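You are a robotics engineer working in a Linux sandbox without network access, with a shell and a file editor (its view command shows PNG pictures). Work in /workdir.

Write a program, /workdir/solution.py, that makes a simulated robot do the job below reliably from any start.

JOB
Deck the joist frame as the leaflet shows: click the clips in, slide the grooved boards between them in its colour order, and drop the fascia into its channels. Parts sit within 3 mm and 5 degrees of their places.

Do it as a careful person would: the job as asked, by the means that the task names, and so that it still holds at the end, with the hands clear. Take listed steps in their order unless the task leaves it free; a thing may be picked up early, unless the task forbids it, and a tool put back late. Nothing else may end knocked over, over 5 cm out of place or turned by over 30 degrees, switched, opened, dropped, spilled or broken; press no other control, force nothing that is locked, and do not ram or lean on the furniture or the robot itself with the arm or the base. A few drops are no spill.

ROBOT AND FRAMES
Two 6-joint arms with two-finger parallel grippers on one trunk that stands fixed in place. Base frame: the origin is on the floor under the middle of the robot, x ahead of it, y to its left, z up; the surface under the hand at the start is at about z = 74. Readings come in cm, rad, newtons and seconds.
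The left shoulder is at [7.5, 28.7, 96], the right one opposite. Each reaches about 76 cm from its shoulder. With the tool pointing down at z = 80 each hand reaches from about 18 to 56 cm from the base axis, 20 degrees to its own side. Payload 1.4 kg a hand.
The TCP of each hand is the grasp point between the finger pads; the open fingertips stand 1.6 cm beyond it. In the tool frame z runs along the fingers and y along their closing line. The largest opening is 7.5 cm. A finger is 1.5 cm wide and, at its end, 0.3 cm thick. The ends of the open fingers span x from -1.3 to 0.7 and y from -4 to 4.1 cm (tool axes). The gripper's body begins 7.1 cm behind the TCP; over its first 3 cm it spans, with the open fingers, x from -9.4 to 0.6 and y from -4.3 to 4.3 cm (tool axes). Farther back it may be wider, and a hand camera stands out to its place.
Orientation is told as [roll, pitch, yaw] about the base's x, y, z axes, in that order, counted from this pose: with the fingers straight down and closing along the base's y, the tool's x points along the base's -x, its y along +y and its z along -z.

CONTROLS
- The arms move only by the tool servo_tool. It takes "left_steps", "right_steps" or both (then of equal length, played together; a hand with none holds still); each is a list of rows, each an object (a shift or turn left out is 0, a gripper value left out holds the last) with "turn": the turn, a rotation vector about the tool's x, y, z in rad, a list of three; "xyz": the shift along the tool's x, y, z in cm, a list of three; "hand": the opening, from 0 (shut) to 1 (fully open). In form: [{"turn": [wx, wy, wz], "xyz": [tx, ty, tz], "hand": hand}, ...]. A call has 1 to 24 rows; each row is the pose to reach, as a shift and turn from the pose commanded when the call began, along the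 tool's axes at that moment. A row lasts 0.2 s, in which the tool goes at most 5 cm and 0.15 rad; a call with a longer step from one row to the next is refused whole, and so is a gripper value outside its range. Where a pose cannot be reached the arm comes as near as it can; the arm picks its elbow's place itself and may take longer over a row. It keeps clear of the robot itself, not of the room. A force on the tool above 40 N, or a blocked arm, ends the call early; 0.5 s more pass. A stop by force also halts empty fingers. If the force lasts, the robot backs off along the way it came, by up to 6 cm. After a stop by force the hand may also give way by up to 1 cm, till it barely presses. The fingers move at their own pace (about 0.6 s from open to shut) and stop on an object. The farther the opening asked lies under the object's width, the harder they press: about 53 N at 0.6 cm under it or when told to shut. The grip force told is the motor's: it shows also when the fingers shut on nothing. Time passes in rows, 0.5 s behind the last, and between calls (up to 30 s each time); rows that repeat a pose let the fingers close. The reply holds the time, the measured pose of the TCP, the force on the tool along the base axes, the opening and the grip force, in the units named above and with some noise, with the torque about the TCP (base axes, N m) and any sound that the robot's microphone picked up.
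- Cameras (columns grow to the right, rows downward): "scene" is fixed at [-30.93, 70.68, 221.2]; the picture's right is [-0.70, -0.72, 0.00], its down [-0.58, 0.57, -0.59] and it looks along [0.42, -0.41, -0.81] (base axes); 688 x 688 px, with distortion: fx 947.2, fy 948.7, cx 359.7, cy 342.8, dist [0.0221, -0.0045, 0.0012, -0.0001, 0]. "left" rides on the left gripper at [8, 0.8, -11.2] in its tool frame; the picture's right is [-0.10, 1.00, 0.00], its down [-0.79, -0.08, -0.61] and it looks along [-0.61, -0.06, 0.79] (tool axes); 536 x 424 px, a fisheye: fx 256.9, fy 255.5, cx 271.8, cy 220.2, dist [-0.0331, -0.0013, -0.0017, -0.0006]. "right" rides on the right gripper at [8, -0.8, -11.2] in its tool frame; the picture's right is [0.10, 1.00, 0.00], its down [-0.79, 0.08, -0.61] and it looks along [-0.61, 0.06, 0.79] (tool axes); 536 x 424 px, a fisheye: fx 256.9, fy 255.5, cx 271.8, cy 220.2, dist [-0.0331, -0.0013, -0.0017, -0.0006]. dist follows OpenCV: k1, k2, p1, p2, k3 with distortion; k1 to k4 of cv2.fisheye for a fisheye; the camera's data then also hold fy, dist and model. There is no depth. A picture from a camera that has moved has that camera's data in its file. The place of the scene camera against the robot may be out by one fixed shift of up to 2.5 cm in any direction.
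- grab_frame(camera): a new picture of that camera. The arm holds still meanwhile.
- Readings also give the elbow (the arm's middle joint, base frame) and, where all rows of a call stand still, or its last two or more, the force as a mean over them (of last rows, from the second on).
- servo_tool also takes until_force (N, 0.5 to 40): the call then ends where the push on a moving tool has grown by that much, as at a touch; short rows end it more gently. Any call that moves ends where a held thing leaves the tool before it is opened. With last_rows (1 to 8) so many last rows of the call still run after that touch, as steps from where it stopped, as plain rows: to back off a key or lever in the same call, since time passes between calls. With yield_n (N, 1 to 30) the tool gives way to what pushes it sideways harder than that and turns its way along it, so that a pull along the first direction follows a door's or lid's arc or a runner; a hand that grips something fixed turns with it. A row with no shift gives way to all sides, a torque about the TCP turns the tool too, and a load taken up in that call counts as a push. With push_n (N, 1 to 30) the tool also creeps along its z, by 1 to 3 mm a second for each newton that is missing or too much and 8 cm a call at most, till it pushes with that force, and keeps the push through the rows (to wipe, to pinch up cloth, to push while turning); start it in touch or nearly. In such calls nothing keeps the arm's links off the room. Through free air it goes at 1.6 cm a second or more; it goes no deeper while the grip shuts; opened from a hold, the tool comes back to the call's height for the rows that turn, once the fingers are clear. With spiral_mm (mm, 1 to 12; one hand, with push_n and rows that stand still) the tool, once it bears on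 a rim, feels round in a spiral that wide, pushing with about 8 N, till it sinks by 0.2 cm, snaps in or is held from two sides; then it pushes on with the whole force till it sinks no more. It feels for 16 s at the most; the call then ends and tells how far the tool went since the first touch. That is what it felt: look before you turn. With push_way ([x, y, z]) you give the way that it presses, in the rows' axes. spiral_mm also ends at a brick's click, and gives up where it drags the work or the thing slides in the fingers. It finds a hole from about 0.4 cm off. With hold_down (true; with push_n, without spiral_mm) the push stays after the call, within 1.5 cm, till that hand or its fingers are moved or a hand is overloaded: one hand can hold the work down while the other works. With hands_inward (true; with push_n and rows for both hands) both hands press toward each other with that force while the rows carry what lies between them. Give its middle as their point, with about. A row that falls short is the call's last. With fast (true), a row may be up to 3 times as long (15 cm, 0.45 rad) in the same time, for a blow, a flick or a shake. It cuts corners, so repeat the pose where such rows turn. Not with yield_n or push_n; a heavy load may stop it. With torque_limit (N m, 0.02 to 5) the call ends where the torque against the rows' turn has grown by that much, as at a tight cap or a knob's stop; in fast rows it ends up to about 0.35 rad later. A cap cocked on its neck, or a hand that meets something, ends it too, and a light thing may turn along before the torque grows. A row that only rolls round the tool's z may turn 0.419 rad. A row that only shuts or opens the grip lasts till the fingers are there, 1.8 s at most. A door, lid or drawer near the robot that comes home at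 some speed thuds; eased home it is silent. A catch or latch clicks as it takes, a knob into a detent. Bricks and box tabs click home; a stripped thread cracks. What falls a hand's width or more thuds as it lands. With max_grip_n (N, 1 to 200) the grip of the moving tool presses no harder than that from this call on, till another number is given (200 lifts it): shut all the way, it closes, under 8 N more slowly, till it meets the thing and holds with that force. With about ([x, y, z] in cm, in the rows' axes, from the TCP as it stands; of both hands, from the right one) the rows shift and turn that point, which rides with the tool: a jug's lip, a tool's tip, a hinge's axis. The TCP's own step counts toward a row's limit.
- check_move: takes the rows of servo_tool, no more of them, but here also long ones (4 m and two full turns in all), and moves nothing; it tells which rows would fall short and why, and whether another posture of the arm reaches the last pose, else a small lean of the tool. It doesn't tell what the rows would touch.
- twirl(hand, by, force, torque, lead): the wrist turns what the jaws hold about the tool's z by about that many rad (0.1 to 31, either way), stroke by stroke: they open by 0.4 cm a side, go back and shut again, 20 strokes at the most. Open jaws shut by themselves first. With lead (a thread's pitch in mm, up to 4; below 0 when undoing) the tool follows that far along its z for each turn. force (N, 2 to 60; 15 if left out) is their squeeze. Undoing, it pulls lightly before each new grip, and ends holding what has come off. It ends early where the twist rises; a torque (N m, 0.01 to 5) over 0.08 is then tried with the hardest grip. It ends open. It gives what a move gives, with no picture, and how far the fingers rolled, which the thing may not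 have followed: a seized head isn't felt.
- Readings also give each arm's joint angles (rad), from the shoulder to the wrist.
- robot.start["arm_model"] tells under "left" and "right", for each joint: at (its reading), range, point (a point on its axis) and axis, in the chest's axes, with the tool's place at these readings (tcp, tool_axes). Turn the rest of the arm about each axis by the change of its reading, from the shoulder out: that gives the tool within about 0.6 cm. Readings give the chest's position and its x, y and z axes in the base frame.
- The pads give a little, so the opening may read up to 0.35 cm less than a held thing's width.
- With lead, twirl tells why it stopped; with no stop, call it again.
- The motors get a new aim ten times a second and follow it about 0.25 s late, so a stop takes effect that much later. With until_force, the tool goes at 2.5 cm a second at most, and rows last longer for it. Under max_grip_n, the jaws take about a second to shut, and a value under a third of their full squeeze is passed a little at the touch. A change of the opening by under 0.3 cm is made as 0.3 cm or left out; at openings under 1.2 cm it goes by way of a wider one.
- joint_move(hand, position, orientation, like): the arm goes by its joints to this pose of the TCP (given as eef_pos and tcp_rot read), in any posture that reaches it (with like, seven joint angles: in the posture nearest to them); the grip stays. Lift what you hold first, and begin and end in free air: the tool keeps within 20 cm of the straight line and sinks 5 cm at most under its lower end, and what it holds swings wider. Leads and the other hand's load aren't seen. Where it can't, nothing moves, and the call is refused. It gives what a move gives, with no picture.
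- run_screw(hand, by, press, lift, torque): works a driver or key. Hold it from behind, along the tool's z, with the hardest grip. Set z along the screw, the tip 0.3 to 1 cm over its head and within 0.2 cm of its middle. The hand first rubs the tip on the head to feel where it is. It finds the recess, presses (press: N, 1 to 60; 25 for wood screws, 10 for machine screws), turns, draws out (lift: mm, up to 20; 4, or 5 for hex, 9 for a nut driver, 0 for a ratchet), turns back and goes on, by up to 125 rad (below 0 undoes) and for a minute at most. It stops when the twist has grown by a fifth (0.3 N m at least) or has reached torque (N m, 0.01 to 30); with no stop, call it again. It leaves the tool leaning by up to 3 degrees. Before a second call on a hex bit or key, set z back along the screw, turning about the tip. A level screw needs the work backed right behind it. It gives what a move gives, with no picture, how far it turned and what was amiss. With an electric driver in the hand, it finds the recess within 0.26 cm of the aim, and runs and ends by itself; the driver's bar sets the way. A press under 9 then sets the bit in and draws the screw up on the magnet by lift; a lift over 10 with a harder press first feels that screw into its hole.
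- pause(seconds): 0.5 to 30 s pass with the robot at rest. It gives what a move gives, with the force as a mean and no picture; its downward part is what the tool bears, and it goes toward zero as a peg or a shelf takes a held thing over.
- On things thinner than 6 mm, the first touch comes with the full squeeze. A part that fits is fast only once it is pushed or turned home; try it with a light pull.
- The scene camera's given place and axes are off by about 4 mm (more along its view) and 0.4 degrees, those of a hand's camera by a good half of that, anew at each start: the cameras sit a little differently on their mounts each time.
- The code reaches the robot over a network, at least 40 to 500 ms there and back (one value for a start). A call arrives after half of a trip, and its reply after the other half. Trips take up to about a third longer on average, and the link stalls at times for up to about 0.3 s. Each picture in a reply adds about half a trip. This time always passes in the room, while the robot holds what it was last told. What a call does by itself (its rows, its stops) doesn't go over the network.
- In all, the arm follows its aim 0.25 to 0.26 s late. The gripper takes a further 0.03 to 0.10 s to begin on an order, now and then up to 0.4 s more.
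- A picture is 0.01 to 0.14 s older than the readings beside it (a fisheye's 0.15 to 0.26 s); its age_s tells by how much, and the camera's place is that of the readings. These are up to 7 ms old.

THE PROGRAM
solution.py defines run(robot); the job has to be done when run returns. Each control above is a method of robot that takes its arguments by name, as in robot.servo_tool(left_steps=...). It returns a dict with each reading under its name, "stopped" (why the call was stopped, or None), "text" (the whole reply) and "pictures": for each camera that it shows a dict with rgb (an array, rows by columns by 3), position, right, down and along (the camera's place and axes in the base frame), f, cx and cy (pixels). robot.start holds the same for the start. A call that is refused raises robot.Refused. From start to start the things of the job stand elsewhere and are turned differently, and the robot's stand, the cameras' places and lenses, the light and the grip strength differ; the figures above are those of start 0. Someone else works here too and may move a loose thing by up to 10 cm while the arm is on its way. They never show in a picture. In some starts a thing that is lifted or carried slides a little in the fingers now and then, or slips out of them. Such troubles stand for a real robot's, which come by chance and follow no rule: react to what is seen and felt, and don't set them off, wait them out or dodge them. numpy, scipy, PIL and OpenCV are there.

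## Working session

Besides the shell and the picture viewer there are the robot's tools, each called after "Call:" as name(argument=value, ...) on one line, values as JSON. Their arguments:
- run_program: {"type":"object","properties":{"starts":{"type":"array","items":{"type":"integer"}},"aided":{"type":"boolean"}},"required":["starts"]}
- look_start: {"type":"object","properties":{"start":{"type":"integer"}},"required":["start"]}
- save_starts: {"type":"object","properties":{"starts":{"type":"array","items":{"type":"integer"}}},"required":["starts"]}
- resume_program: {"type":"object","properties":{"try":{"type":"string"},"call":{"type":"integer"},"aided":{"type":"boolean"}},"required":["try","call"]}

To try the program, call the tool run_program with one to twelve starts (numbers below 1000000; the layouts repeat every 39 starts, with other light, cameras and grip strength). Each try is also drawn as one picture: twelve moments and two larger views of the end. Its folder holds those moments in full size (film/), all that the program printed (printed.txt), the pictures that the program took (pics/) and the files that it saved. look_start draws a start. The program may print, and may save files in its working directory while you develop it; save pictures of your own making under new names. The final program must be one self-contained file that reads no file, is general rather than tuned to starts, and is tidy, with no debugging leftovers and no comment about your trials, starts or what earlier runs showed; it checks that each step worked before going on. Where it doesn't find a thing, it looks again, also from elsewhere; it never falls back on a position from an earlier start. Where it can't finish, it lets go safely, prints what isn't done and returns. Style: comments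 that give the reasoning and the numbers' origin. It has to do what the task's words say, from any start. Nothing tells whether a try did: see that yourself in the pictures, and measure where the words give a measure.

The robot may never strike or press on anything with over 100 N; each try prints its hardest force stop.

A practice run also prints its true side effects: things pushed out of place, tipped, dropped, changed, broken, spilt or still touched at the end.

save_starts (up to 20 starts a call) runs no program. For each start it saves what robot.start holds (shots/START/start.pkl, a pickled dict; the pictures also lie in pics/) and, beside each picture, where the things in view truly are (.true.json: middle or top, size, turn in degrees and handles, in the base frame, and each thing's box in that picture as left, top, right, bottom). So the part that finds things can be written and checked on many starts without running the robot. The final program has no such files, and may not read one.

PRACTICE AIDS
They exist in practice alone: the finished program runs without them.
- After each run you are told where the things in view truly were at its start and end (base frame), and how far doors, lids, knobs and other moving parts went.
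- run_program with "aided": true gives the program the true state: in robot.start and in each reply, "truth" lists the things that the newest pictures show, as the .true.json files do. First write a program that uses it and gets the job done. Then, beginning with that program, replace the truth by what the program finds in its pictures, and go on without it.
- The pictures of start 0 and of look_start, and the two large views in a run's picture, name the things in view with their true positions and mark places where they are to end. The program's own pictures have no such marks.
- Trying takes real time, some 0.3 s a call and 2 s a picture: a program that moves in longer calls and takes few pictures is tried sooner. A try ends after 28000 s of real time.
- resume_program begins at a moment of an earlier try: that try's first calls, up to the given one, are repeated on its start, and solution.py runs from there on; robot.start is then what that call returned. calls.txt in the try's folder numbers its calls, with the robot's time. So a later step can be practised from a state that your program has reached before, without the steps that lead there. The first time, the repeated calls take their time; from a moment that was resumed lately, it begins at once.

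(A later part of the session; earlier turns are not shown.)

```bash
cd /workdir && cat src/00_head.py src/10_geom.py src/40_hand.py
```

```text
"""Deck a joist frame: eight clips, three grooved boards (grey, beige, red, from the left) and the fascia.

The arms' readings are off by millimetres and degrees, so every fine move is steered by the hand cameras, which
fit the parts' known shapes to their pictures. Each step checks its result, and is tried anew after a setback.
"""
import contextlib
import functools
import heapq
import itertools
import re

import cv2
import numpy as np
from scipy.spatial.transform import Rotation
import pickle  #DBG
np.set_printoptions(linewidth=200, suppress=True, precision=2)  #DBG
LOG = []  #DBG

# ---------------------------------------------------------------------------
# Poses: 4x4 matrices, lengths in cm, angles in degrees unless said otherwise
# ---------------------------------------------------------------------------

inv = np.linalg.inv
norm = np.linalg.norm
UP = np.array([0.0, 0.0, 1.0])
DOWN = np.diag([-1.0, 1.0, -1.0])  # tool axes at roll = pitch = yaw = 0


class Setback(Exception):
    """A step did not work; the text says what was seen."""


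class Slip(Setback):
    """A held thing has left the fingers."""


def pose(p=(0, 0, 0), R=None):
    T = np.eye(4)
    T[:3, 3] = p
    if R is not None:
        T[:3, :3] = R
    return T


def shift(x=0.0, y=0.0, z=0.0):
    return pose((x, y, z))


def spin(roll=0.0, pitch=0.0, yaw=0.0):
    return pose(R=Rotation.from_euler('xyz', [roll, pitch, yaw], degrees=True).as_matrix())


def tool_at(p, lean=0.0, yaw=0.0):
    """Tool pose with the fingers leaning forward from the vertical by `lean`."""
    return pose(p) @ spin(0, -lean, yaw) @ pose(R=DOWN)


def turned(rotvec):
    return Rotation.from_rotvec(rotvec).as_matrix()


def rotvec(R):
    return Rotation.from_matrix(R[:3, :3]).as_rotvec()


def apply(T, points):
    return np.asarray(points, float) @ T[:3, :3].T + T[:3, 3]


def between(A, B, part):
    return pose(A[:3, 3] + part * (B - A)[:3, 3], turned(part * rotvec(B[:3, :3] @ A[:3, :3].T)) @ A[:3, :3])


def heading(T):
    return np.degrees(np.arctan2(T[1, 0], T[0, 0]))


def tilt(T):
    return np.degrees(np.arccos(np.clip(T[2, 2], -1, 1)))


def corners(box):
    return np.array([(x, y, z) for x in box[0] for y in box[1] for z in box[2]], float)


def grown(box, margin):
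    return np.array(box, float) + (-margin, margin)


def levelled(camera, seen, height):
    """The camera's true pose, given a thing that it has `seen` and that lies level at this height."""
    up = camera[:3, :3] @ seen[:3, 2]
    axis = np.cross(up, (0, 0, 1))
    camera = pose(camera[:3, 3], turned(axis / (norm(axis) + 1e-12) * np.arccos(min(up[2], 1))) @ camera[:3, :3])
    return shift(z=height - (camera @ seen)[2, 3]) @ camera


def distance_to_box(points, T, box):
    local, (low, high) = apply(inv(T), points), np.array(box, float).T
    return norm(np.maximum(np.maximum(low - local, local - high), 0), axis=-1)


def show(T):  #DBG
    return f"{T[:3, 3]} {Rotation.from_matrix(T[:3, :3]).as_euler('xyz', degrees=True)}"  #DBG


# ---------------------------------------------------------------------------
# Arms and hands
# ---------------------------------------------------------------------------

JOINTS = [0, 1, 3, 4, 5, 6]  # the third of the seven readings is a dummy
STIFFNESS = np.array([80, 80, 80, 10, 10, 10])  # N m/rad, as the joints give under a push on the table
ELBOW = 0.6  # rad. The arm is straight at 0.25; bent this far it has 0.8 cm of reach to spare, at 0.9 rad 2.8 cm.
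PLAY = np.array([0.012, 0.0, 0.025, 0.025, 0.025, 0.025])  # rad: a little over twice what friction holds each joint back


def camera_pose(picture):
    axes = np.array([picture[name] for name in ('right', 'down', 'along')]).T
    return pose(picture['position'], turned(rotvec(axes)))


class Arm:
    """The arm's kinematics, from the model that the robot gives at the start."""

    def __init__(self, start, side):
        model = start['arm_model'][side]
        chest = pose(start['chest position'], np.array(start['chest axes']).T)
        self.home = np.array(model['at'])[JOINTS]
        self.axes = np.array(model['axis'])[JOINTS] @ chest[:3, :3].T
        self.axes /= norm(self.axes, axis=1, keepdims=True)
        self.pivots = apply(chest, np.array(model['point'])[JOINTS])
        self.limits = np.array(model['range'])[JOINTS].T
        self.tool = chest @ pose(model['tcp'], turned(rotvec(np.array(model['tool_axes']).T)))

    def forward(self, joints):
        """Tool pose and its Jacobian."""
        T, axes, pivots = np.eye(4), [], []
        for axis, pivot, R in zip(self.axes, self.pivots, turned(self.axes * (joints - self.home)[:, None])):
            axes.append(T[:3, :3] @ axis)
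            pivots.append(apply(T, pivot))
            T = T @ pose(pivot - R @ pivot, R)
        T = T @ self.tool
        return T, np.vstack([np.cross(axes, T[:3, 3] - pivots).T, np.transpose(axes)])

    def solve(self, target, joints=None):
        """Joint angles for a tool pose, or None if it is out of reach."""
        joints = self.home if joints is None else joints
        scale = np.array([1, 1, 1, 20, 20, 20.0])  # a radian counts like the hand's length
        for _ in range(40):
            T, J = self.forward(joints)
            miss = np.r_[target[:3, 3] - T[:3, 3], rotvec(target[:3, :3] @ T[:3, :3].T)] * scale
            if norm(miss) < 0.005:
                return joints
            J = J * scale[:, None]
            step = J.T @ np.linalg.solve(J @ J.T + 0.2 * np.eye(6), miss)
            joints = np.clip(joints + step * min(1, 0.4 / np.abs(step).max()), *self.limits)
        return None

    def allows(self, joints, elbow):
        """A solution with the elbow still bent by that much (rad) and no joint at its stop."""
        return joints is not None and joints[2] > elbow and \
            np.all(joints > self.limits[0] + 0.06) and np.all(joints < self.limits[1] - 0.06)


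class Hand:
    """One hand. Poses given to it are true ones: `offset` and `twist` turn readings into them."""

    def __init__(self, robot, side):
        self.robot, self.side = robot, side
        self.mirror = 1 if side == 'right' else -1
        self.arm = Arm(robot.start, side)
        self.offset, self.twist = np.zeros(3), np.eye(3)
        self.table_colour = np.array([140.0, 128.0, 110.0])  # a first guess: the room's light is warm
        self.sounds = set()  # heard during its calls
        self.load = None  # the width of what it holds
        self.cargo = np.zeros((0, 3))  # points on that, if it is long (tool axes)
        self.note(robot.start)
        self.aim = self.reading
        self.first_picture = robot.start['pictures'][side]
        self.mount = self.given_mount = inv(self.reading) @ camera_pose(self.first_picture)

    def note(self, reply):
        R = Rotation.from_euler('xyz', reply[self.side + '_tcp_rot']).as_matrix() @ DOWN
        self.reading = pose(reply[self.side + '_eef_pos'], R)
        self.joints = np.array(reply[self.side + '_joint angles'])[JOINTS]
        self.force = np.array(reply[self.side + '_wrist_force'])
        self.gap = reply[self.side + '_finger_gap']
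        self.reply = reply
        self.sounds.update(sound for sound in ('snap', 'pop') if re.search(f'heard.*{sound}', reply['text']))

    @property
    def pose(self):
        return self.as_true(self.reading)

    @property
    def camera(self):
        return self.pose @ self.mount

    def as_true(self, T):
        return pose(T[:3, 3] + self.offset, self.twist @ T[:3, :3])

    def as_read(self, T):
        return pose(T[:3, 3] - self.offset, self.twist.T @ T[:3, :3])

    def correct(self, true_camera, reading=None):
        """Take over where a picture showed the camera to be (at an earlier reading, if given)."""
        T, reading = true_camera @ inv(self.mount), self.reading if reading is None else reading
        self.offset = T[:3, 3] - reading[:3, 3]
        self.twist = turned(rotvec(T[:3, :3] @ reading[:3, :3].T))

    def reaches(self, T, elbow=ELBOW):
        return self.arm.allows(self.arm.solve(self.as_read(T)), elbow)

    def strain(self, T, elbow=ELBOW):
        """What a pose costs: infinite out of reach, and something where the arm is stretched or its wrist wound up."""
        joints = self.arm.solve(self.as_read(T))
        if not self.arm.allows(joints, elbow):
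            return np.inf
        spare = min((joints - self.arm.limits[0]).min(), (self.arm.limits[1] - joints).min())
        return 5 * max(0, 1.1 - joints[2]) + 25 * max(0, 0.85 - joints[2]) + 10 * max(0, 0.25 - spare)

    def off_body(self, T, gap):
        """Least distance of the hand and its load from the robot's body, which the robot judges by the readings."""
        balls = hand_hull(self.mirror, gap)
        if self.load:
            balls = np.vstack([balls, np.pad(self.cargo, ((0, 0), (0, 1)))])
        return min((distance_to_box(apply(self.as_read(T), balls[:, :3]), np.eye(4), box) - balls[:, 3]).min() for box in ROBOT_BOXES)

    def drawn_in(self, T):
        """The pose, drawn towards the shoulder until the elbow is well bent."""
        inward = (self.arm.pivots[0] - T[:3, 3]) * (1, 1, 0)
        steps = (pose(inward / norm(inward) * step) @ T for step in range(8))
        return next((step for step in steps if self.reaches(step, 0.75)), T)

    def detour(self, start, end):
        """Poses to pass on the way, if a straight line would run a joint into its stop: those of a move by the joints."""
        first, last = (self.arm.solve(self.as_read(T)) for T in (start, end))
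        joints, parts = first, np.arange(1, 6) / 6
        for part in parts:
            if joints is not None:
                joints = self.arm.solve(self.as_read(between(start, end, part)), joints)
                joints = joints if self.arm.allows(joints, 0.3) else None
        if first is None or last is None or (joints is not None and np.abs(joints - last).max() < 1):
            return []
        vias = [self.as_true(self.arm.forward(first + part * (last - first))[0]) for part in parts]
        print('   DETOUR')  #DBG
        return [pose((*T[:2, 3], between(start, end, part)[2, 3]), T[:3, :3]) for T, part in zip(vias, parts)]

    def crossing(self, start, end):
        """Poses to pass between these two. A long load that turns close by would hit the robot, so it is taken further out."""
        for out in range(0, 16, 2):
            way = [shift(out) @ start, *self.detour(shift(out) @ start, shift(out) @ end), shift(out) @ end]
            if all(self.off_body(between(a, b, part), self.gap) > 0 for a, b in zip(way, way[1:]) for part in np.arange(1, 8) / 8):
                if out: print('   OUT', out)  #DBG
                return way if out else way[1:-1]
        return self.detour(start, end)

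    def told(self, words):
        return words in self.reply['text']

    def send(self, aims, gap=None, **options):
        """One call through these commanded poses; tells whether it ran to its end."""
        rows = []
        for aim in aims:
            step = inv(self.aim) @ aim
            rows.append({'xyz': step[:3, 3].tolist(), 'turn': rotvec(step).tolist()})
            if gap is not None:
                rows[-1]['hand'] = gap / FULL_GAP
        self.note(self.robot.servo_tool(**{self.side + '_steps': rows}, **options))
        # A call that is cut short leaves the command where the tool stands.
        whole = not self.reply['stopped'] and not self.told('out of reach') and not self.told('now the measured')
        self.aim = aims[-1] if whole else self.reading
        extra = [t for t in self.reply['text'].split('\n') if not t.startswith(('left_', 'right_', 'time_s', 'chest', 'left joints', 'right joints'))]  #DBG
        print(f"   {self.side[0]} t={self.reply['time_s']} n={len(rows)} at {self.pose[:3, 3]} lag {self.reading[:3, 3] - aims[-1][:3, 3]} F {self.force} gap {self.gap}/{self.reply[self.side + '_gripper_force']:.0f} { {k: v for k, v in options.items() if k != 'push_way'} or ''} {extra or ''}")  #DBG
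        if self.told('heard') and not self.told('heard: snap'): print('!', self.reply['time_s'], [t for t in extra if 'heard' in t])  #DBG
        if self.told('out of reach'):  # the arm is still swinging from its sudden halt
            self.note({**self.robot.pause(seconds=1.0), 'text': self.reply['text'], 'stopped': self.reply['stopped']})
            self.aim = self.reading
        if self.load and self.gap < 0.55 * self.load:
            self.load = None
            raise Slip(f'what the {self.side} hand held has slipped out')
        return whole

    def follow(self, aims, gap=None, pace=4.5, rest=1, **options):
        """Go through commanded poses in straight lines at up to `pace` cm a row, then rest some rows.

        The arms are springy and would swing on after a sudden stop, so each leg is eased in and out.
        """
        rows, last = [], self.aim
        for aim in aims:
            way, turn = aim[:3, 3] - last[:3, 3], rotvec(aim[:3, :3] @ last[:3, :3].T)
            count = int(np.ceil(np.pi / 2 * max(norm(way) / pace, norm(turn) / 0.14, 1e-6)))
            rows += [between(last, aim, part) for part in (1 - np.cos(np.pi * np.arange(1, count + 1) / count)) / 2]
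            last = aim
        rows += [last] * rest
        calls = np.array_split(np.arange(len(rows)), (len(rows) + 23) // 24)
        return all(self.send(rows[call[0]:call[-1] + 1], gap, **options) for call in calls)

    def move(self, *targets, **options):
        return self.follow([self.as_read(T) for T in targets], **options)

    def miss(self, target, point):
        """Shift and turn that would bring `point` (tool axes) to where it is with the tool at the target."""
        return ((target - self.pose) @ point)[:3, 3], rotvec(target[:3, :3] @ self.pose[:3, :3].T)

    def aimed_off(self, target, point, askew):
        """The command plus what the tool misses. A turn under `askew` (rad) would only be lost in the wrist's friction."""
        way, turn = self.miss(target, point)
        turn = turned(turn * (norm(turn) >= askew))
        return pose(self.aim[:3, 3] + way - (turn - np.eye(3)) @ self.pose[:3, :3] @ point[:3, 3], turn @ self.aim[:3, :3])

    def settle(self, target, within=0.1, tries=3, above=0.15, askew=0.015, point=shift()):
        """Joint friction leaves the tool some millimetres off its command, so aim off by what is missing.

        It is content with `point` `within` this distance sideways, up to `above` too high or low, and `askew`.
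        """
        for attempt in range(tries + 1):
            way, turn = self.miss(target, point)
            if norm(way[:2]) < within and abs(way[2]) < above and norm(turn) < askew:
                return True
            # Friction accounts for a centimetre; a tool that lags more is up against something.
            blocked = attempt and norm(self.aim[:3, 3] - self.reading[:3, 3]) > 1.8
            if attempt == tries or blocked or not self.follow([self.aimed_off(target, point, askew)], pace=1.5):
                return False

    def come_down(self, aim):
        """Reach a command from above, with each joint already turning the way that it turns to go further down.

        Friction then holds every joint back alike each time, and the tool goes on down without swerving.
        """
        joints = self.arm.solve(aim, self.joints)
        if joints is None:
            raise Setback(f'the {self.side} arm does not reach that far')
        rates = np.linalg.solve(self.arm.forward(joints)[1], (0, 0, -1, 0, 0, 0))
        run_up = shift(z=2.5) @ self.arm.forward(joints - np.where(rates > -0.001, PLAY, -PLAY))[0]
        self.follow([shift(z=1.5) @ self.aim, run_up, run_up, aim], pace=1.2, rest=2)

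    def bent(self, T, point, forces):
        """Commands with which the tool at T (as read) pushes straight down through a point (tool axes) with these forces.

        The wrist is far softer than the shoulder, so a command that just sinks would push askew.
        Instead each joint is told to turn as far as the load would bend it.
        """
        joints = self.arm.solve(T, self.joints)
        joints = self.joints if joints is None else joints
        free, J = self.arm.forward(joints)
        bend = J.T @ np.r_[-UP, np.cross(free[:3, :3] @ point, -UP)] / 100 / STIFFNESS
        return [T @ inv(free) @ self.arm.forward(joints + bend * force)[0] for force in forces]

    def press(self, point, force):
        """Push down until the force has grown by this much; the command goes half as far again, for the joints' friction."""
        before = self.aim
        aims = self.bent(before, point, np.arange(1, 25) / 16 * force)
        self.send(aims, until_force=force)
        if not self.reply['stopped']:
            last_row = re.search(r'the arm can: row (\d+)', self.reply['text'])
            self.aim = aims[int(last_row[1]) - 1 if last_row else -1]
            self.follow([before])

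    def slide(self, way, **options):
        """Shift the command by this much along the base's axes."""
        return self.follow([pose(way) @ self.aim], **options)

    def grip(self, gap):
        self.load = None
        self.send([self.aim] * 3, gap)

    def view(self, picture, gap):
        """A picture of this hand's camera with the hand's own parts masked."""
        view, to_camera = View(picture, self.table_colour), inv(self.mount)
        for side, lines in finger_lines(self.mirror, gap):
            for part in (slice(0, 2), slice(1, None)):
                view.cover(apply(to_camera, np.vstack([line[part] for line in lines])))
            root = ((-5, 0.6), side * (gap / 2 + np.array([0.25, 2.4])), (-7.5, -5))
            view.cover(apply(to_camera, corners(root)))
        # The rack and the body behind it, in slices, since the fisheye bends their edge.
        for y in np.arange(-4.8, 4, 1.6):
            view.cover(apply(to_camera, corners(((0, 0.7), (y, y + 1.6), (-14, -6.5)))))
        return view

    def look(self, masked=True):
        """A picture taken at rest: it is a quarter of a second old, so a swinging hand would be misplaced."""
        for _ in range(3):
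            picture = self.robot.grab_frame(camera=self.side)['pictures'][self.side]
            moved = norm((self.reading @ self.given_mount)[:3, 3] - picture['position'])
            if moved < 0.22:
                break
            print('   swinging', moved)  #DBG
            self.note(self.robot.pause(seconds=0.5))
        view = self.view(picture, self.gap) if masked else View(picture, self.table_colour)
        LOG.append(dict(side=self.side, picture=picture, reading=self.reading, pose=self.pose, mount=self.mount, white=self.table_colour, gap=self.gap, t=self.reply['time_s'], truth=getattr(self.robot, 'truth', None)))  #DBG
        print(f'   pic {len(LOG) - 1} {self.side}')  #DBG
        return view

    def calibrate(self):
        """The camera sits some 2 mm off its given place; its view of the open fingers tells how."""
        view = self.look(masked=False)
        # Turned about the camera, so that the slack stays a shift of 2 mm and a turn of 0.2 degrees.
        shape = finger_shape(self.mirror, self.gap)
        shape.points = shape.points - self.mount[:3, 3]
        to_eye = pose(self.mount[:3, 3])
        fit = search(view, shape, inv(self.mount) @ to_eye, (0.2, 0.2, 0.2, 0.2, 0.2, 0.2), radius=10)
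        print('calib', self.side, fit.share, fit.count, show(to_eye @ inv(fit.T)))  #DBG
        if fit.share > 0.6:
            self.mount = to_eye @ inv(fit.T)
        return fit.share > 0.6
```

```bash
cd /workdir && cat src/30_parts.py src/60_clips.py
```

```text
# ---------------------------------------------------------------------------
# The kit's measures, taken from pictures of it from several sides
# ---------------------------------------------------------------------------

TABLE = 74.0
# Frame axes: origin on the joists' top amid the eight slots, x towards the back stop, y to the left.
FRAME_HEIGHT = 5.0
JOIST_X, JOIST_HALF = 5.0, 1.91
SLOT_YS = (9.6, 3.2, -3.2, -9.6)
SLOT_HALF = (0.8, 0.3)
RAIL_IN, RAIL_OUT, RAIL_FRONT, RAIL_BACK = 11.52, 13.67, -8.55, 10.45
STOP_X, STOP_TOP = 8.55, 2.9
CHANNEL_FRONT, CHANNEL_TOP = -10.65, -1.0
FRAME_BOXES = [((CHANNEL_FRONT, RAIL_BACK), (-RAIL_OUT, RAIL_OUT), (-FRAME_HEIGHT, 0)),
               ((-8.5, RAIL_BACK), (-RAIL_IN, RAIL_IN), (0, STOP_TOP))]
FRAME_SOLIDS = [((x - JOIST_HALF, x + JOIST_HALF), (-RAIL_IN, RAIL_IN), (-FRAME_HEIGHT, 0)) for x in (-JOIST_X, JOIST_X)] + \
               [((RAIL_FRONT, RAIL_BACK), y, (-FRAME_HEIGHT, 0)) for y in ((-RAIL_OUT, -RAIL_IN), (RAIL_IN, RAIL_OUT))] + \
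               [((STOP_X, RAIL_BACK), (-RAIL_IN, RAIL_IN), (-FRAME_HEIGHT, STOP_TOP))]
LEAFLET_BOX = ((17, 35), (-34, 16), (-FRAME_HEIGHT, 22))  # it stands behind the frame and leans away
# The robot's own platform and shoulders, in base axes, with the margin that it keeps from them.
ROBOT_BOXES = [((-15, 16), (-45.5, 45.5), (TABLE, 90))] + [((0, 10.5), (y - 4.5, y + 4.5), (90, 104)) for y in (-30, 30)]
BOARD, GROOVE = (17.0, 5.6, 2.5), (-1.57, -0.82)  # the grooves' heights count from the board's top
STANDING, FALLEN = (25.6, 1.6, 7.5), (25.6, 7.5, 1.6)  # the fascia's size either way
HOME = 0.15  # a board counts as home this near the back stop: half of what the job allows
# Holder axes: origin amid its top, x along the clips' fins.
HOLDER_SEATS = [(x, y) for x in (-2.5, 2.5) for y in (5.7, 1.9, -1.9, -5.7)]
# Clip axes: origin where the fin stands on the wood, x along the fin.
CLIP_TOP, CLIP_TENON = 2.45, 1.2
CLIP_BOX = ((-1.3, 1.3), (-0.95, 0.95), (-CLIP_TENON, CLIP_TOP))


def prism(plan, heights):
    """Corners of an upright prism whose plan is mirrored about x and y."""
    return np.array([(a * x, b * y, z) for x, y in plan for a in (1, -1) for b in (1, -1) for z in heights])


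CLIP_PARTS = [prism([(0.77, 0.29)], (-CLIP_TENON, 0)),          # tenon
              prism([(0.81, 0.34), (1.3, 0.1)], (0, CLIP_TOP)),  # fin
              prism([(0.55, 0.94), (1.3, 0.6)], (1.14, 1.34))]   # wings


def clip_solids(x, y, z=0.0):
    """Boxes round a standing clip's fin and wings, with 1.5 mm to spare."""
    return [((x - 1.45, x + 1.45), (y - 0.45, y + 0.45), (z - 0.2, z + CLIP_TOP + 0.15)),
            ((x - 1.45, x + 1.45), (y - 1.1, y + 1.1), (z + 0.95, z + 1.55))]


def laid_box(lane, short, spare=0.0):
    """The box round a board that lies in a lane, this far short of the back stop."""
    return grown(((STOP_X - short - BOARD[0], STOP_X - short), (lane - BOARD[1] / 2, lane + BOARD[1] / 2), (0, BOARD[2])), spare)


def frame_shape(extra_solids=(), extra_edges=()):
    edges = list(extra_edges)
    for x in (-JOIST_X, JOIST_X):
        for s in (-1, 1):
            edges.append(((x + s * JOIST_HALF, -RAIL_IN, 0), (x + s * JOIST_HALF, RAIL_IN, 0), (-s, 0, 0), 30))
            for y in SLOT_YS:
                dx, dy = s * SLOT_HALF[0], s * SLOT_HALF[1]
                edges.append(((x - 0.6, y + dy, 0), (x + 0.6, y + dy, 0), (0, s, 0), 4))
                edges.append(((x + dx, y - 0.1, 0), (x + dx, y + 0.1, 0), (s, 0, 0), 1))
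    for s in (-1, 1):
        inner, outer = s * RAIL_IN, s * RAIL_OUT
        edges += [((RAIL_FRONT, outer, 0), (RAIL_BACK, outer, 0), (0, -s, 0), 30),
                  ((-3, inner, 0), (3, inner, 0), (0, s, 0), 10),
                  ((RAIL_FRONT, inner, 0), (-7, inner, 0), (0, s, 0), 3),
                  ((RAIL_FRONT, inner, 0), (RAIL_FRONT, outer, 0), (1, 0, 0), 5),
                  ((STOP_X, inner, STOP_TOP), (RAIL_BACK, inner, STOP_TOP), (0, -s, 0), 3)]
    edges.append(((STOP_X, -RAIL_IN, STOP_TOP), (STOP_X, RAIL_IN, STOP_TOP), (1, 0, 0), 24))
    return Shape(edges, WOOD, FRAME_SOLIDS + list(extra_solids))


def blackness(colours):
    """1 for the clips' colour, which has under half of the table's brightness and none of the wood's hue."""
    green, red, _ = np.moveaxis(shade(colours), -1, 0)
    return np.clip((-0.45 - green) / 0.3, 0, 1) * (red < 0.35)


class Thing:
    """A loose box on the table. Its axes start amid its top; `T` is where it was last seen.

    `colour` is the shade of its top, and `spread` how far its hue may stray from that. Its edges show `inset`
    inside their places: they are slightly rounded, and blur eats into a dark thing.
    """

    def __init__(self, name, size, tint, colour, spread=0.12, inset=0.03):
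        self.name, self.size, self.tint, self.colour = name, size, tint, np.array(colour)
        self.spread, self.inset = spread, inset
        self.groove = GROOVE if size == BOARD else ()
        self.seats = []  # where clips stand on it
        self.T = None

    @property
    def box(self):
        length, width, height = self.size
        return (-length / 2, length / 2), (-width / 2, width / 2), (-height, 0)

    @property
    def height(self):
        return TABLE + self.size[2]

    @property
    def solids(self):
        return [box for seat in self.seats for box in clip_solids(*seat)]

    def rest_at(self, T):
        self.T = shift(*T[:2, 3], self.height) @ spin(yaw=heading(T))

    def shape(self, seen=None):
        """The top's edges. Given its pose before the camera, those over a side in sight go by brightness."""
        edges, half = [], np.array([self.size[0] / 2, self.size[1] / 2, 0])
        for axis in (0, 1):
            run = half * np.eye(3)[1 - axis]
            for out in (np.eye(3)[axis], -np.eye(3)[axis]):
                edges.append((half * out - run, half * out + run, -out, max(6, int(3 * self.size[1 - axis]))))
        shape = Shape(edges, self.tint, self.solids)
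        if seen is not None:
            ways = inv(seen)[:3, 3] - shape.points
            # The side's height as an angle; 0.008 rad are two pixels.
            shape.tints[self.size[2] * (ways * -shape.bright).sum(1) / (ways ** 2).sum(1) > 0.008] = LIGHT
        return shape

    def likeness(self, colours):
        # The arms' shadows can halve the brightness, but leave the hue alone.
        own = np.exp(-0.5 * norm((shade(colours) - self.colour) / (0.6, self.spread, self.spread), axis=-1) ** 2)
        return np.maximum(own, blackness(colours)) if self.seats else own

    def cues(self):
        """Colours to expect: its own on its top, and black amid each clip."""
        points = self.shape().points
        cues = [(self.likeness, np.vstack([0.4 * points, 0.8 * points]))]
        return cues + [(blackness, np.array([(x, y, CLIP_TOP / 2) for x, y in self.seats]))] * bool(self.seats)

    def shows(self, view, fit):
        """Whether a fit has most of the outline in sight, on edges and round the right colours."""
        ratings = []
        for rate, spots in self.cues():
            spots = apply(fit.T, spots)
            pixels = view.project(spots[view.shows(spots)])
            ratings.append(np.quantile(rate(sample(view.colour, pixels)), 0.7) if len(pixels) else 0)
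        print(f'   {self.name} {fit.share:.2f}/{fit.count} like', np.array(ratings))  #DBG
        return fit.count > 0.55 * len(self.shape().points) and fit.share > 0.75 and min(ratings) > 0.3


# Outline of the open right gripper as its camera sees it (tool axes; the left one is its mirror
# image): per finger the pad's far edge and the outer edge, each from the tip back.
FINGER_OUTLINES = {
    -1: ([(0.26, -3.78, 1.79), (-1.15, -3.75, 1.04), (-4.47, -3.92, -2.98)],
         [(0.58, -4.02, 1.59), (0.60, -4.50, -1.19), (0.52, -6.12, -4.90), (0.35, -6.27, -6.10)]),
    1: ([(0.33, 3.82, 1.73), (-0.75, 3.74, 1.39), (-5.04, 3.97, -3.61)],
        [(0.64, 4.01, 1.44), (0.64, 4.48, -1.20), (0.65, 6.28, -5.55)])}
FULL_GAP = 7.5
FINGERTIP = shift(0.6, 0, 1.6)  # its corner on the camera's side, the lowest point of a leaning finger
POINT = shift(0.26, 0, 1.79)    # that of an upright one


def finger_lines(mirror, gap):
    """Per finger: its side (+-1 along the tool's y) and both outlines at this opening."""
    for side, lines in FINGER_OUTLINES.items():
        closing = (0, side * (gap - FULL_GAP) / 2, 0)
        yield side * mirror, [(np.array(line) + closing) * (1, mirror, 1) for line in lines]


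def hand_hull(mirror, gap):
    """Balls (centre in tool axes, radius) round the camera, its bracket, the wrist, the fingers and the body."""
    balls = [(8.8, -0.7 * mirror, -12.3, 2.0), (4, 0, -13, 1.0), (0, 0, -21, 4.5)]
    for s in (-1, 1):
        balls += [(x, s * (gap / 2 + r), z, r) for x, z, r in ((0, 1.3, 0.15), (0.2, -1.2, 0.4), (-2.6, -1.2, 0.4),
                                                               (0, -3.5, 0.8), (-0.6, -5.5, 1.2), (-6, -5.5, 1.2))]
        balls.append((-8.4, s * 3.3, -8, 1.2))
    return np.array(balls)


def hand_boxes(gap):
    """Boxes (tool axes) round the fingers' ends, their roots, the body, the wrist and the camera."""
    tips, roots = gap / 2 + 0.9, gap / 2 + 2.6
    return [((-3.4, 0.9), (-tips, tips), (-1.3, 1.9)), ((-6.5, 0.9), (-roots, roots), (-7, -1.3)),
            ((-9.6, 2), (-5, 5), (-10.5, -6.5)), ((-6, 6), (-6, 6), (-28, -10.5)), ((0, 10.3), (-2.3, 2.3), (-14, -10.6))]


def finger_shape(mirror, gap):
    edges = []
    for side, lines in finger_lines(mirror, gap):
        for line, bright in zip(lines, (-side, side)):
            for a, b in zip(line, line[1:]):
                edges.append((a + 0.1 * (b - a), b - 0.1 * (b - a), (0, bright, 0), 8))
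    return Shape(edges, LIGHT)


# ---------------------------------------------------------------------------
# Clips
# ---------------------------------------------------------------------------

# The fingertips pinch the fin just above the wings, which end 1.34 cm up, and a little before its middle.
CLIP_GRIP, CLIP_GAP = (-0.35, 0, 1.5), 1.7
CLIP_LEANS = range(10, 55, 5)
SLOTS = [(x, y) for x in (JOIST_X, -JOIST_X) for y in SLOT_YS]  # the leaflet's order: far joist first
# The tenon has about a millimetre of play, as much as the arm's aim strays. After a miss, aim off by that.
AIMS_OFF = np.array([(0, 0), (0.12, 0), (0.18, 0), (0.1, 0.1), (0.1, -0.1), (-0.05, 0)])


def clip_grasp(place, lean, above=0.0):
    return place @ shift(z=above) @ tool_at(CLIP_GRIP, lean) @ inv(FINGERTIP)


def between_pads(T):
    """A held thing's pose in tool axes as the pads leave it: centred, and turned about the closing line only."""
    return shift(T[0, 3], 0, T[2, 3]) @ spin(pitch=np.degrees(np.arctan2(T[0, 2], T[2, 2])))


def facing_away(T):
    """Of a symmetric thing's two headings, the one that points away from the robot."""
    return T @ spin(yaw=180) if T[0, 0] < 0 else T


class Clipper:
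    """Takes clips from the holder by their fins and clicks them into the joists."""

    def __init__(self, room):
        self.room = room
        self.hand = self.held = self.origin = self.target = None
        self.failures = []  # (hand, slot) for each clip that did not click

    def slot_pose(self, slot):
        return self.room.frame @ shift(*slot)

    def seat_pose(self, seat):
        return facing_away(self.room.holder.T @ shift(*seat))

    def grips(self, place, on):
        """The (hand, lean) pairs that can stand over this place `on` holder or frame and at it, with what each costs."""
        room, costs = self.room, {}
        for hand, lean in itertools.product(room.hands, CLIP_LEANS):
            low = clip_grasp(place, lean)
            if room.clearance(hand, low, CLIP_GAP, [on]) > 1.2 and hand.reaches(low) and hand.reaches(shift(z=3.5) @ low) and \
                    (on == 'frame' or room.in_sight(hand, shift(z=1.5) @ low, on, on.T) > 0.75):
                # Much lean flattens the camera's view, a stretched arm is soft, and far across it crowds the other.
                costs[hand, lean] = abs(lean - 28) / 10 + hand.strain(low) + 0.1 * max(0, hand.mirror * place[1, 3] - 5)
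                if on == 'frame':  # the robot judges the command, which a press takes far back towards its body
                    pressed = hand.as_true(hand.bent(hand.as_read(low), (inv(low) @ place)[:3, 3], [24])[0])
                    costs[hand, lean] += max(0, 1.5 - hand.off_body(pressed, 0))
        return costs

    def route(self, slot):
        """The next hop (source, hand, lean, target) of a clip on its way to this slot.

        Where no hand reaches both ends, the clip is first stood loose in a free slot, there to be taken anew.
        """
        room = self.room
        free = {s: self.grips(self.slot_pose(s), 'frame') for s in SLOTS if s not in room.clicked}
        for hand, spot in self.failures:
            free[spot] = {grip: cost + 4 * (grip[0] is hand) for grip, cost in free[spot].items()}
        if room.parked:
            sources = {('slot', s): free[s] for s in room.parked}
        else:
            room.find(room.holder)
            sources = {('seat', s): self.grips(self.seat_pose(s), room.holder) for s in room.holder.seats}

        def hops(first, second):
            return [(first[grip] + second[grip], grip) for grip in first if grip in second]

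        options = []
        for source, grips in sources.items():
            options += [(cost, source, *grip, slot) for cost, grip in hops(grips, free[slot])]
            for relay in free:
                onward = [cost for cost, _ in hops(free[relay], free[slot])]
                if relay != slot and relay not in room.parked and onward:
                    extra = min(onward) + (5 if relay[0] == slot[0] else 9)
                    options += [(cost + extra, source, *grip, relay) for cost, grip in hops(grips, free[relay])]
        if not options:
            raise Setback('no hand can bring a clip to its slot')
        return min(options, key=lambda option: option[0])[1:]

    def take(self, source, hand, lean):
        """Pull a clip out of the holder or a slot, and note its pose in tool axes."""
        room, (kind, spot) = self.room, source

        def place():
            return self.seat_pose(spot) if kind == 'seat' else self.slot_pose(spot) @ shift(z=0.1)

        def sight():
            if kind == 'seat':
                room.sight(hand, room.holder)
            elif not room.sight_frame(hand, hand.look()):
                raise Setback('the frame does not show')

        room.travel(hand, hand.drawn_in(clip_grasp(place(), lean, 5 if kind == 'seat' else 4)), CLIP_GAP)
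        sight()
        # Line up 0.8 cm over the fin's top, then come down astride it.
        for _ in range(2):
            hand.settle(clip_grasp(place(), lean, 1.8), 0.15, above=0.3)
            sight()
            if norm((clip_grasp(place(), lean) - hand.pose)[:2, 3]) < 0.25:
                break
        hand.settle(clip_grasp(place(), lean), 0.25, 3, 0.2)
        print('  grasp off', show(inv(place()) @ hand.pose @ FINGERTIP))  #DBG
        hand.grip(0)
        if not 0.35 < hand.gap < 0.9:
            self.let_go(hand)
            raise Setback('the fingers missed the fin')
        self.hand, self.held, self.origin = hand, between_pads(inv(hand.pose) @ place()), hand.pose
        print('  held', show(self.held), 'tip', show(inv(self.held) @ FINGERTIP))  #DBG
        hand.load, hand.cargo = hand.gap, np.zeros((0, 3))
        (room.holder.seats if kind == 'seat' else room.parked).remove(spot)
        hand.slide(3 * UP, pace=0.9, rest=0)

    def let_go(self, hand):
        hand.grip(CLIP_GAP)
        hand.slide(3 * UP - hand.pose[:3, 2], pace=1.5)

    def sight_held(self, place):
        """Picture of frame and held clip: corrects the hand and the clip's pose in it, and gives that from this place."""
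        hand = self.hand
        view, guess = hand.look(), inv(hand.mount) @ self.held
        fit = refine(view, silhouette(view, guess, CLIP_PARTS), guess, (0.12, 0.03, 0.12, 0.5, 2, 0.5), (5, 3, 2, 2))
        print(f'   clip {fit.share:.2f}/{fit.count} moved {show(inv(guess) @ fit.T)}')  #DBG
        if fit.share > 0.6:
            self.held = hand.mount @ fit.T
        view.cover(apply(inv(hand.mount) @ self.held, corners(CLIP_BOX)), 2)
        if not self.room.sight_frame(hand, view):
            raise Setback('the frame does not show')
        return self.offset(place)

    def offset(self, place):
        print('  clip at', show(inv(place) @ self.hand.pose @ self.held))  #DBG
        return (inv(place) @ self.hand.pose @ self.held)[:3, 3]

    def strain(self, slot):
        """What it costs the arm to hold its clip over this slot."""
        return self.hand.strain(self.slot_pose(slot) @ shift(z=3) @ inv(self.held), 0.5)

    def set(self, slot, click):
        """Stand the held clip in a slot, and push it home if it is to stay there."""
        room, hand = self.room, self.hand
        room.travel(hand, hand.drawn_in(self.slot_pose(slot) @ shift(z=4.5) @ inv(self.held)), height=CLEAR + 4)
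        self.sight_held(self.slot_pose(slot))
        if self.strain(slot) == np.inf:  # only this picture tells how the wrist stands over there
            return
        hover = shift(z=CLIP_TENON + 0.45) @ inv(self.held)
        aim, swerve = hand.aimed_off(self.slot_pose(slot) @ hover, self.held, 0), 0
        for aim_off in AIMS_OFF:
            place = self.slot_pose(slot) @ shift(*(aim_off - 0.7 * swerve))
            for _ in range(4):
                hand.come_down(aim)
                off = self.sight_held(place)
                aim = hand.aimed_off(place @ shift(z=CLIP_TENON + 0.45) @ inv(self.held), self.held, 0.02)
                if norm(off[:2] / (0.12, 0.09)) < 1 and off[2] < CLIP_TENON + 0.9:
                    break
            # Unclicked, the clip stands 0.2 cm high. On the rim, this command makes a push of about 5 N.
            hand.slide(-(off[2] + 0.1) * UP, pace=0.5)
            landed = self.offset(place)
            if landed[2] < 0.7:
                break
            swerve = (landed - off)[:2]  # it will do much the same next time
            print('! rim')  #DBG
            hand.slide(2.5 * UP, pace=1, rest=0)
        else:
            raise Setback('the clip does not find its slot')
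        hand.sounds.clear()
        for force in (22, 30):  # it takes 15 to 18 N
            if click and 'snap' not in hand.sounds:
                hand.press(self.held[:3, 3], force)
        self.let_go(hand)
        (room.clicked if 'snap' in hand.sounds else room.parked).append(slot)

    def fit(self, slot):
        for _ in range(5):
            if not (self.hand and self.hand.load):
                source, hand, lean, self.target = self.route(slot)
                print('HOP', source, hand.side, lean, self.target)  #DBG
                self.take(source, hand, lean)
            if self.strain(self.target) == np.inf:
                self.target = min((s for s in SLOTS if s not in self.room.clicked + self.room.parked), key=self.strain)
            self.set(self.target, self.target == slot)
            if slot in self.room.clicked:
                self.failures = []
                return
            if self.target == slot:
                self.failures.append((self.hand, slot))
        raise Setback('the clip does not click')

    def put_back(self):
        if self.hand and self.hand.load:
            self.room.travel(self.hand, shift(z=4) @ self.origin, height=CLEAR + 4)
            self.hand.settle(shift(z=1) @ self.origin)
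            self.let_go(self.hand)
```

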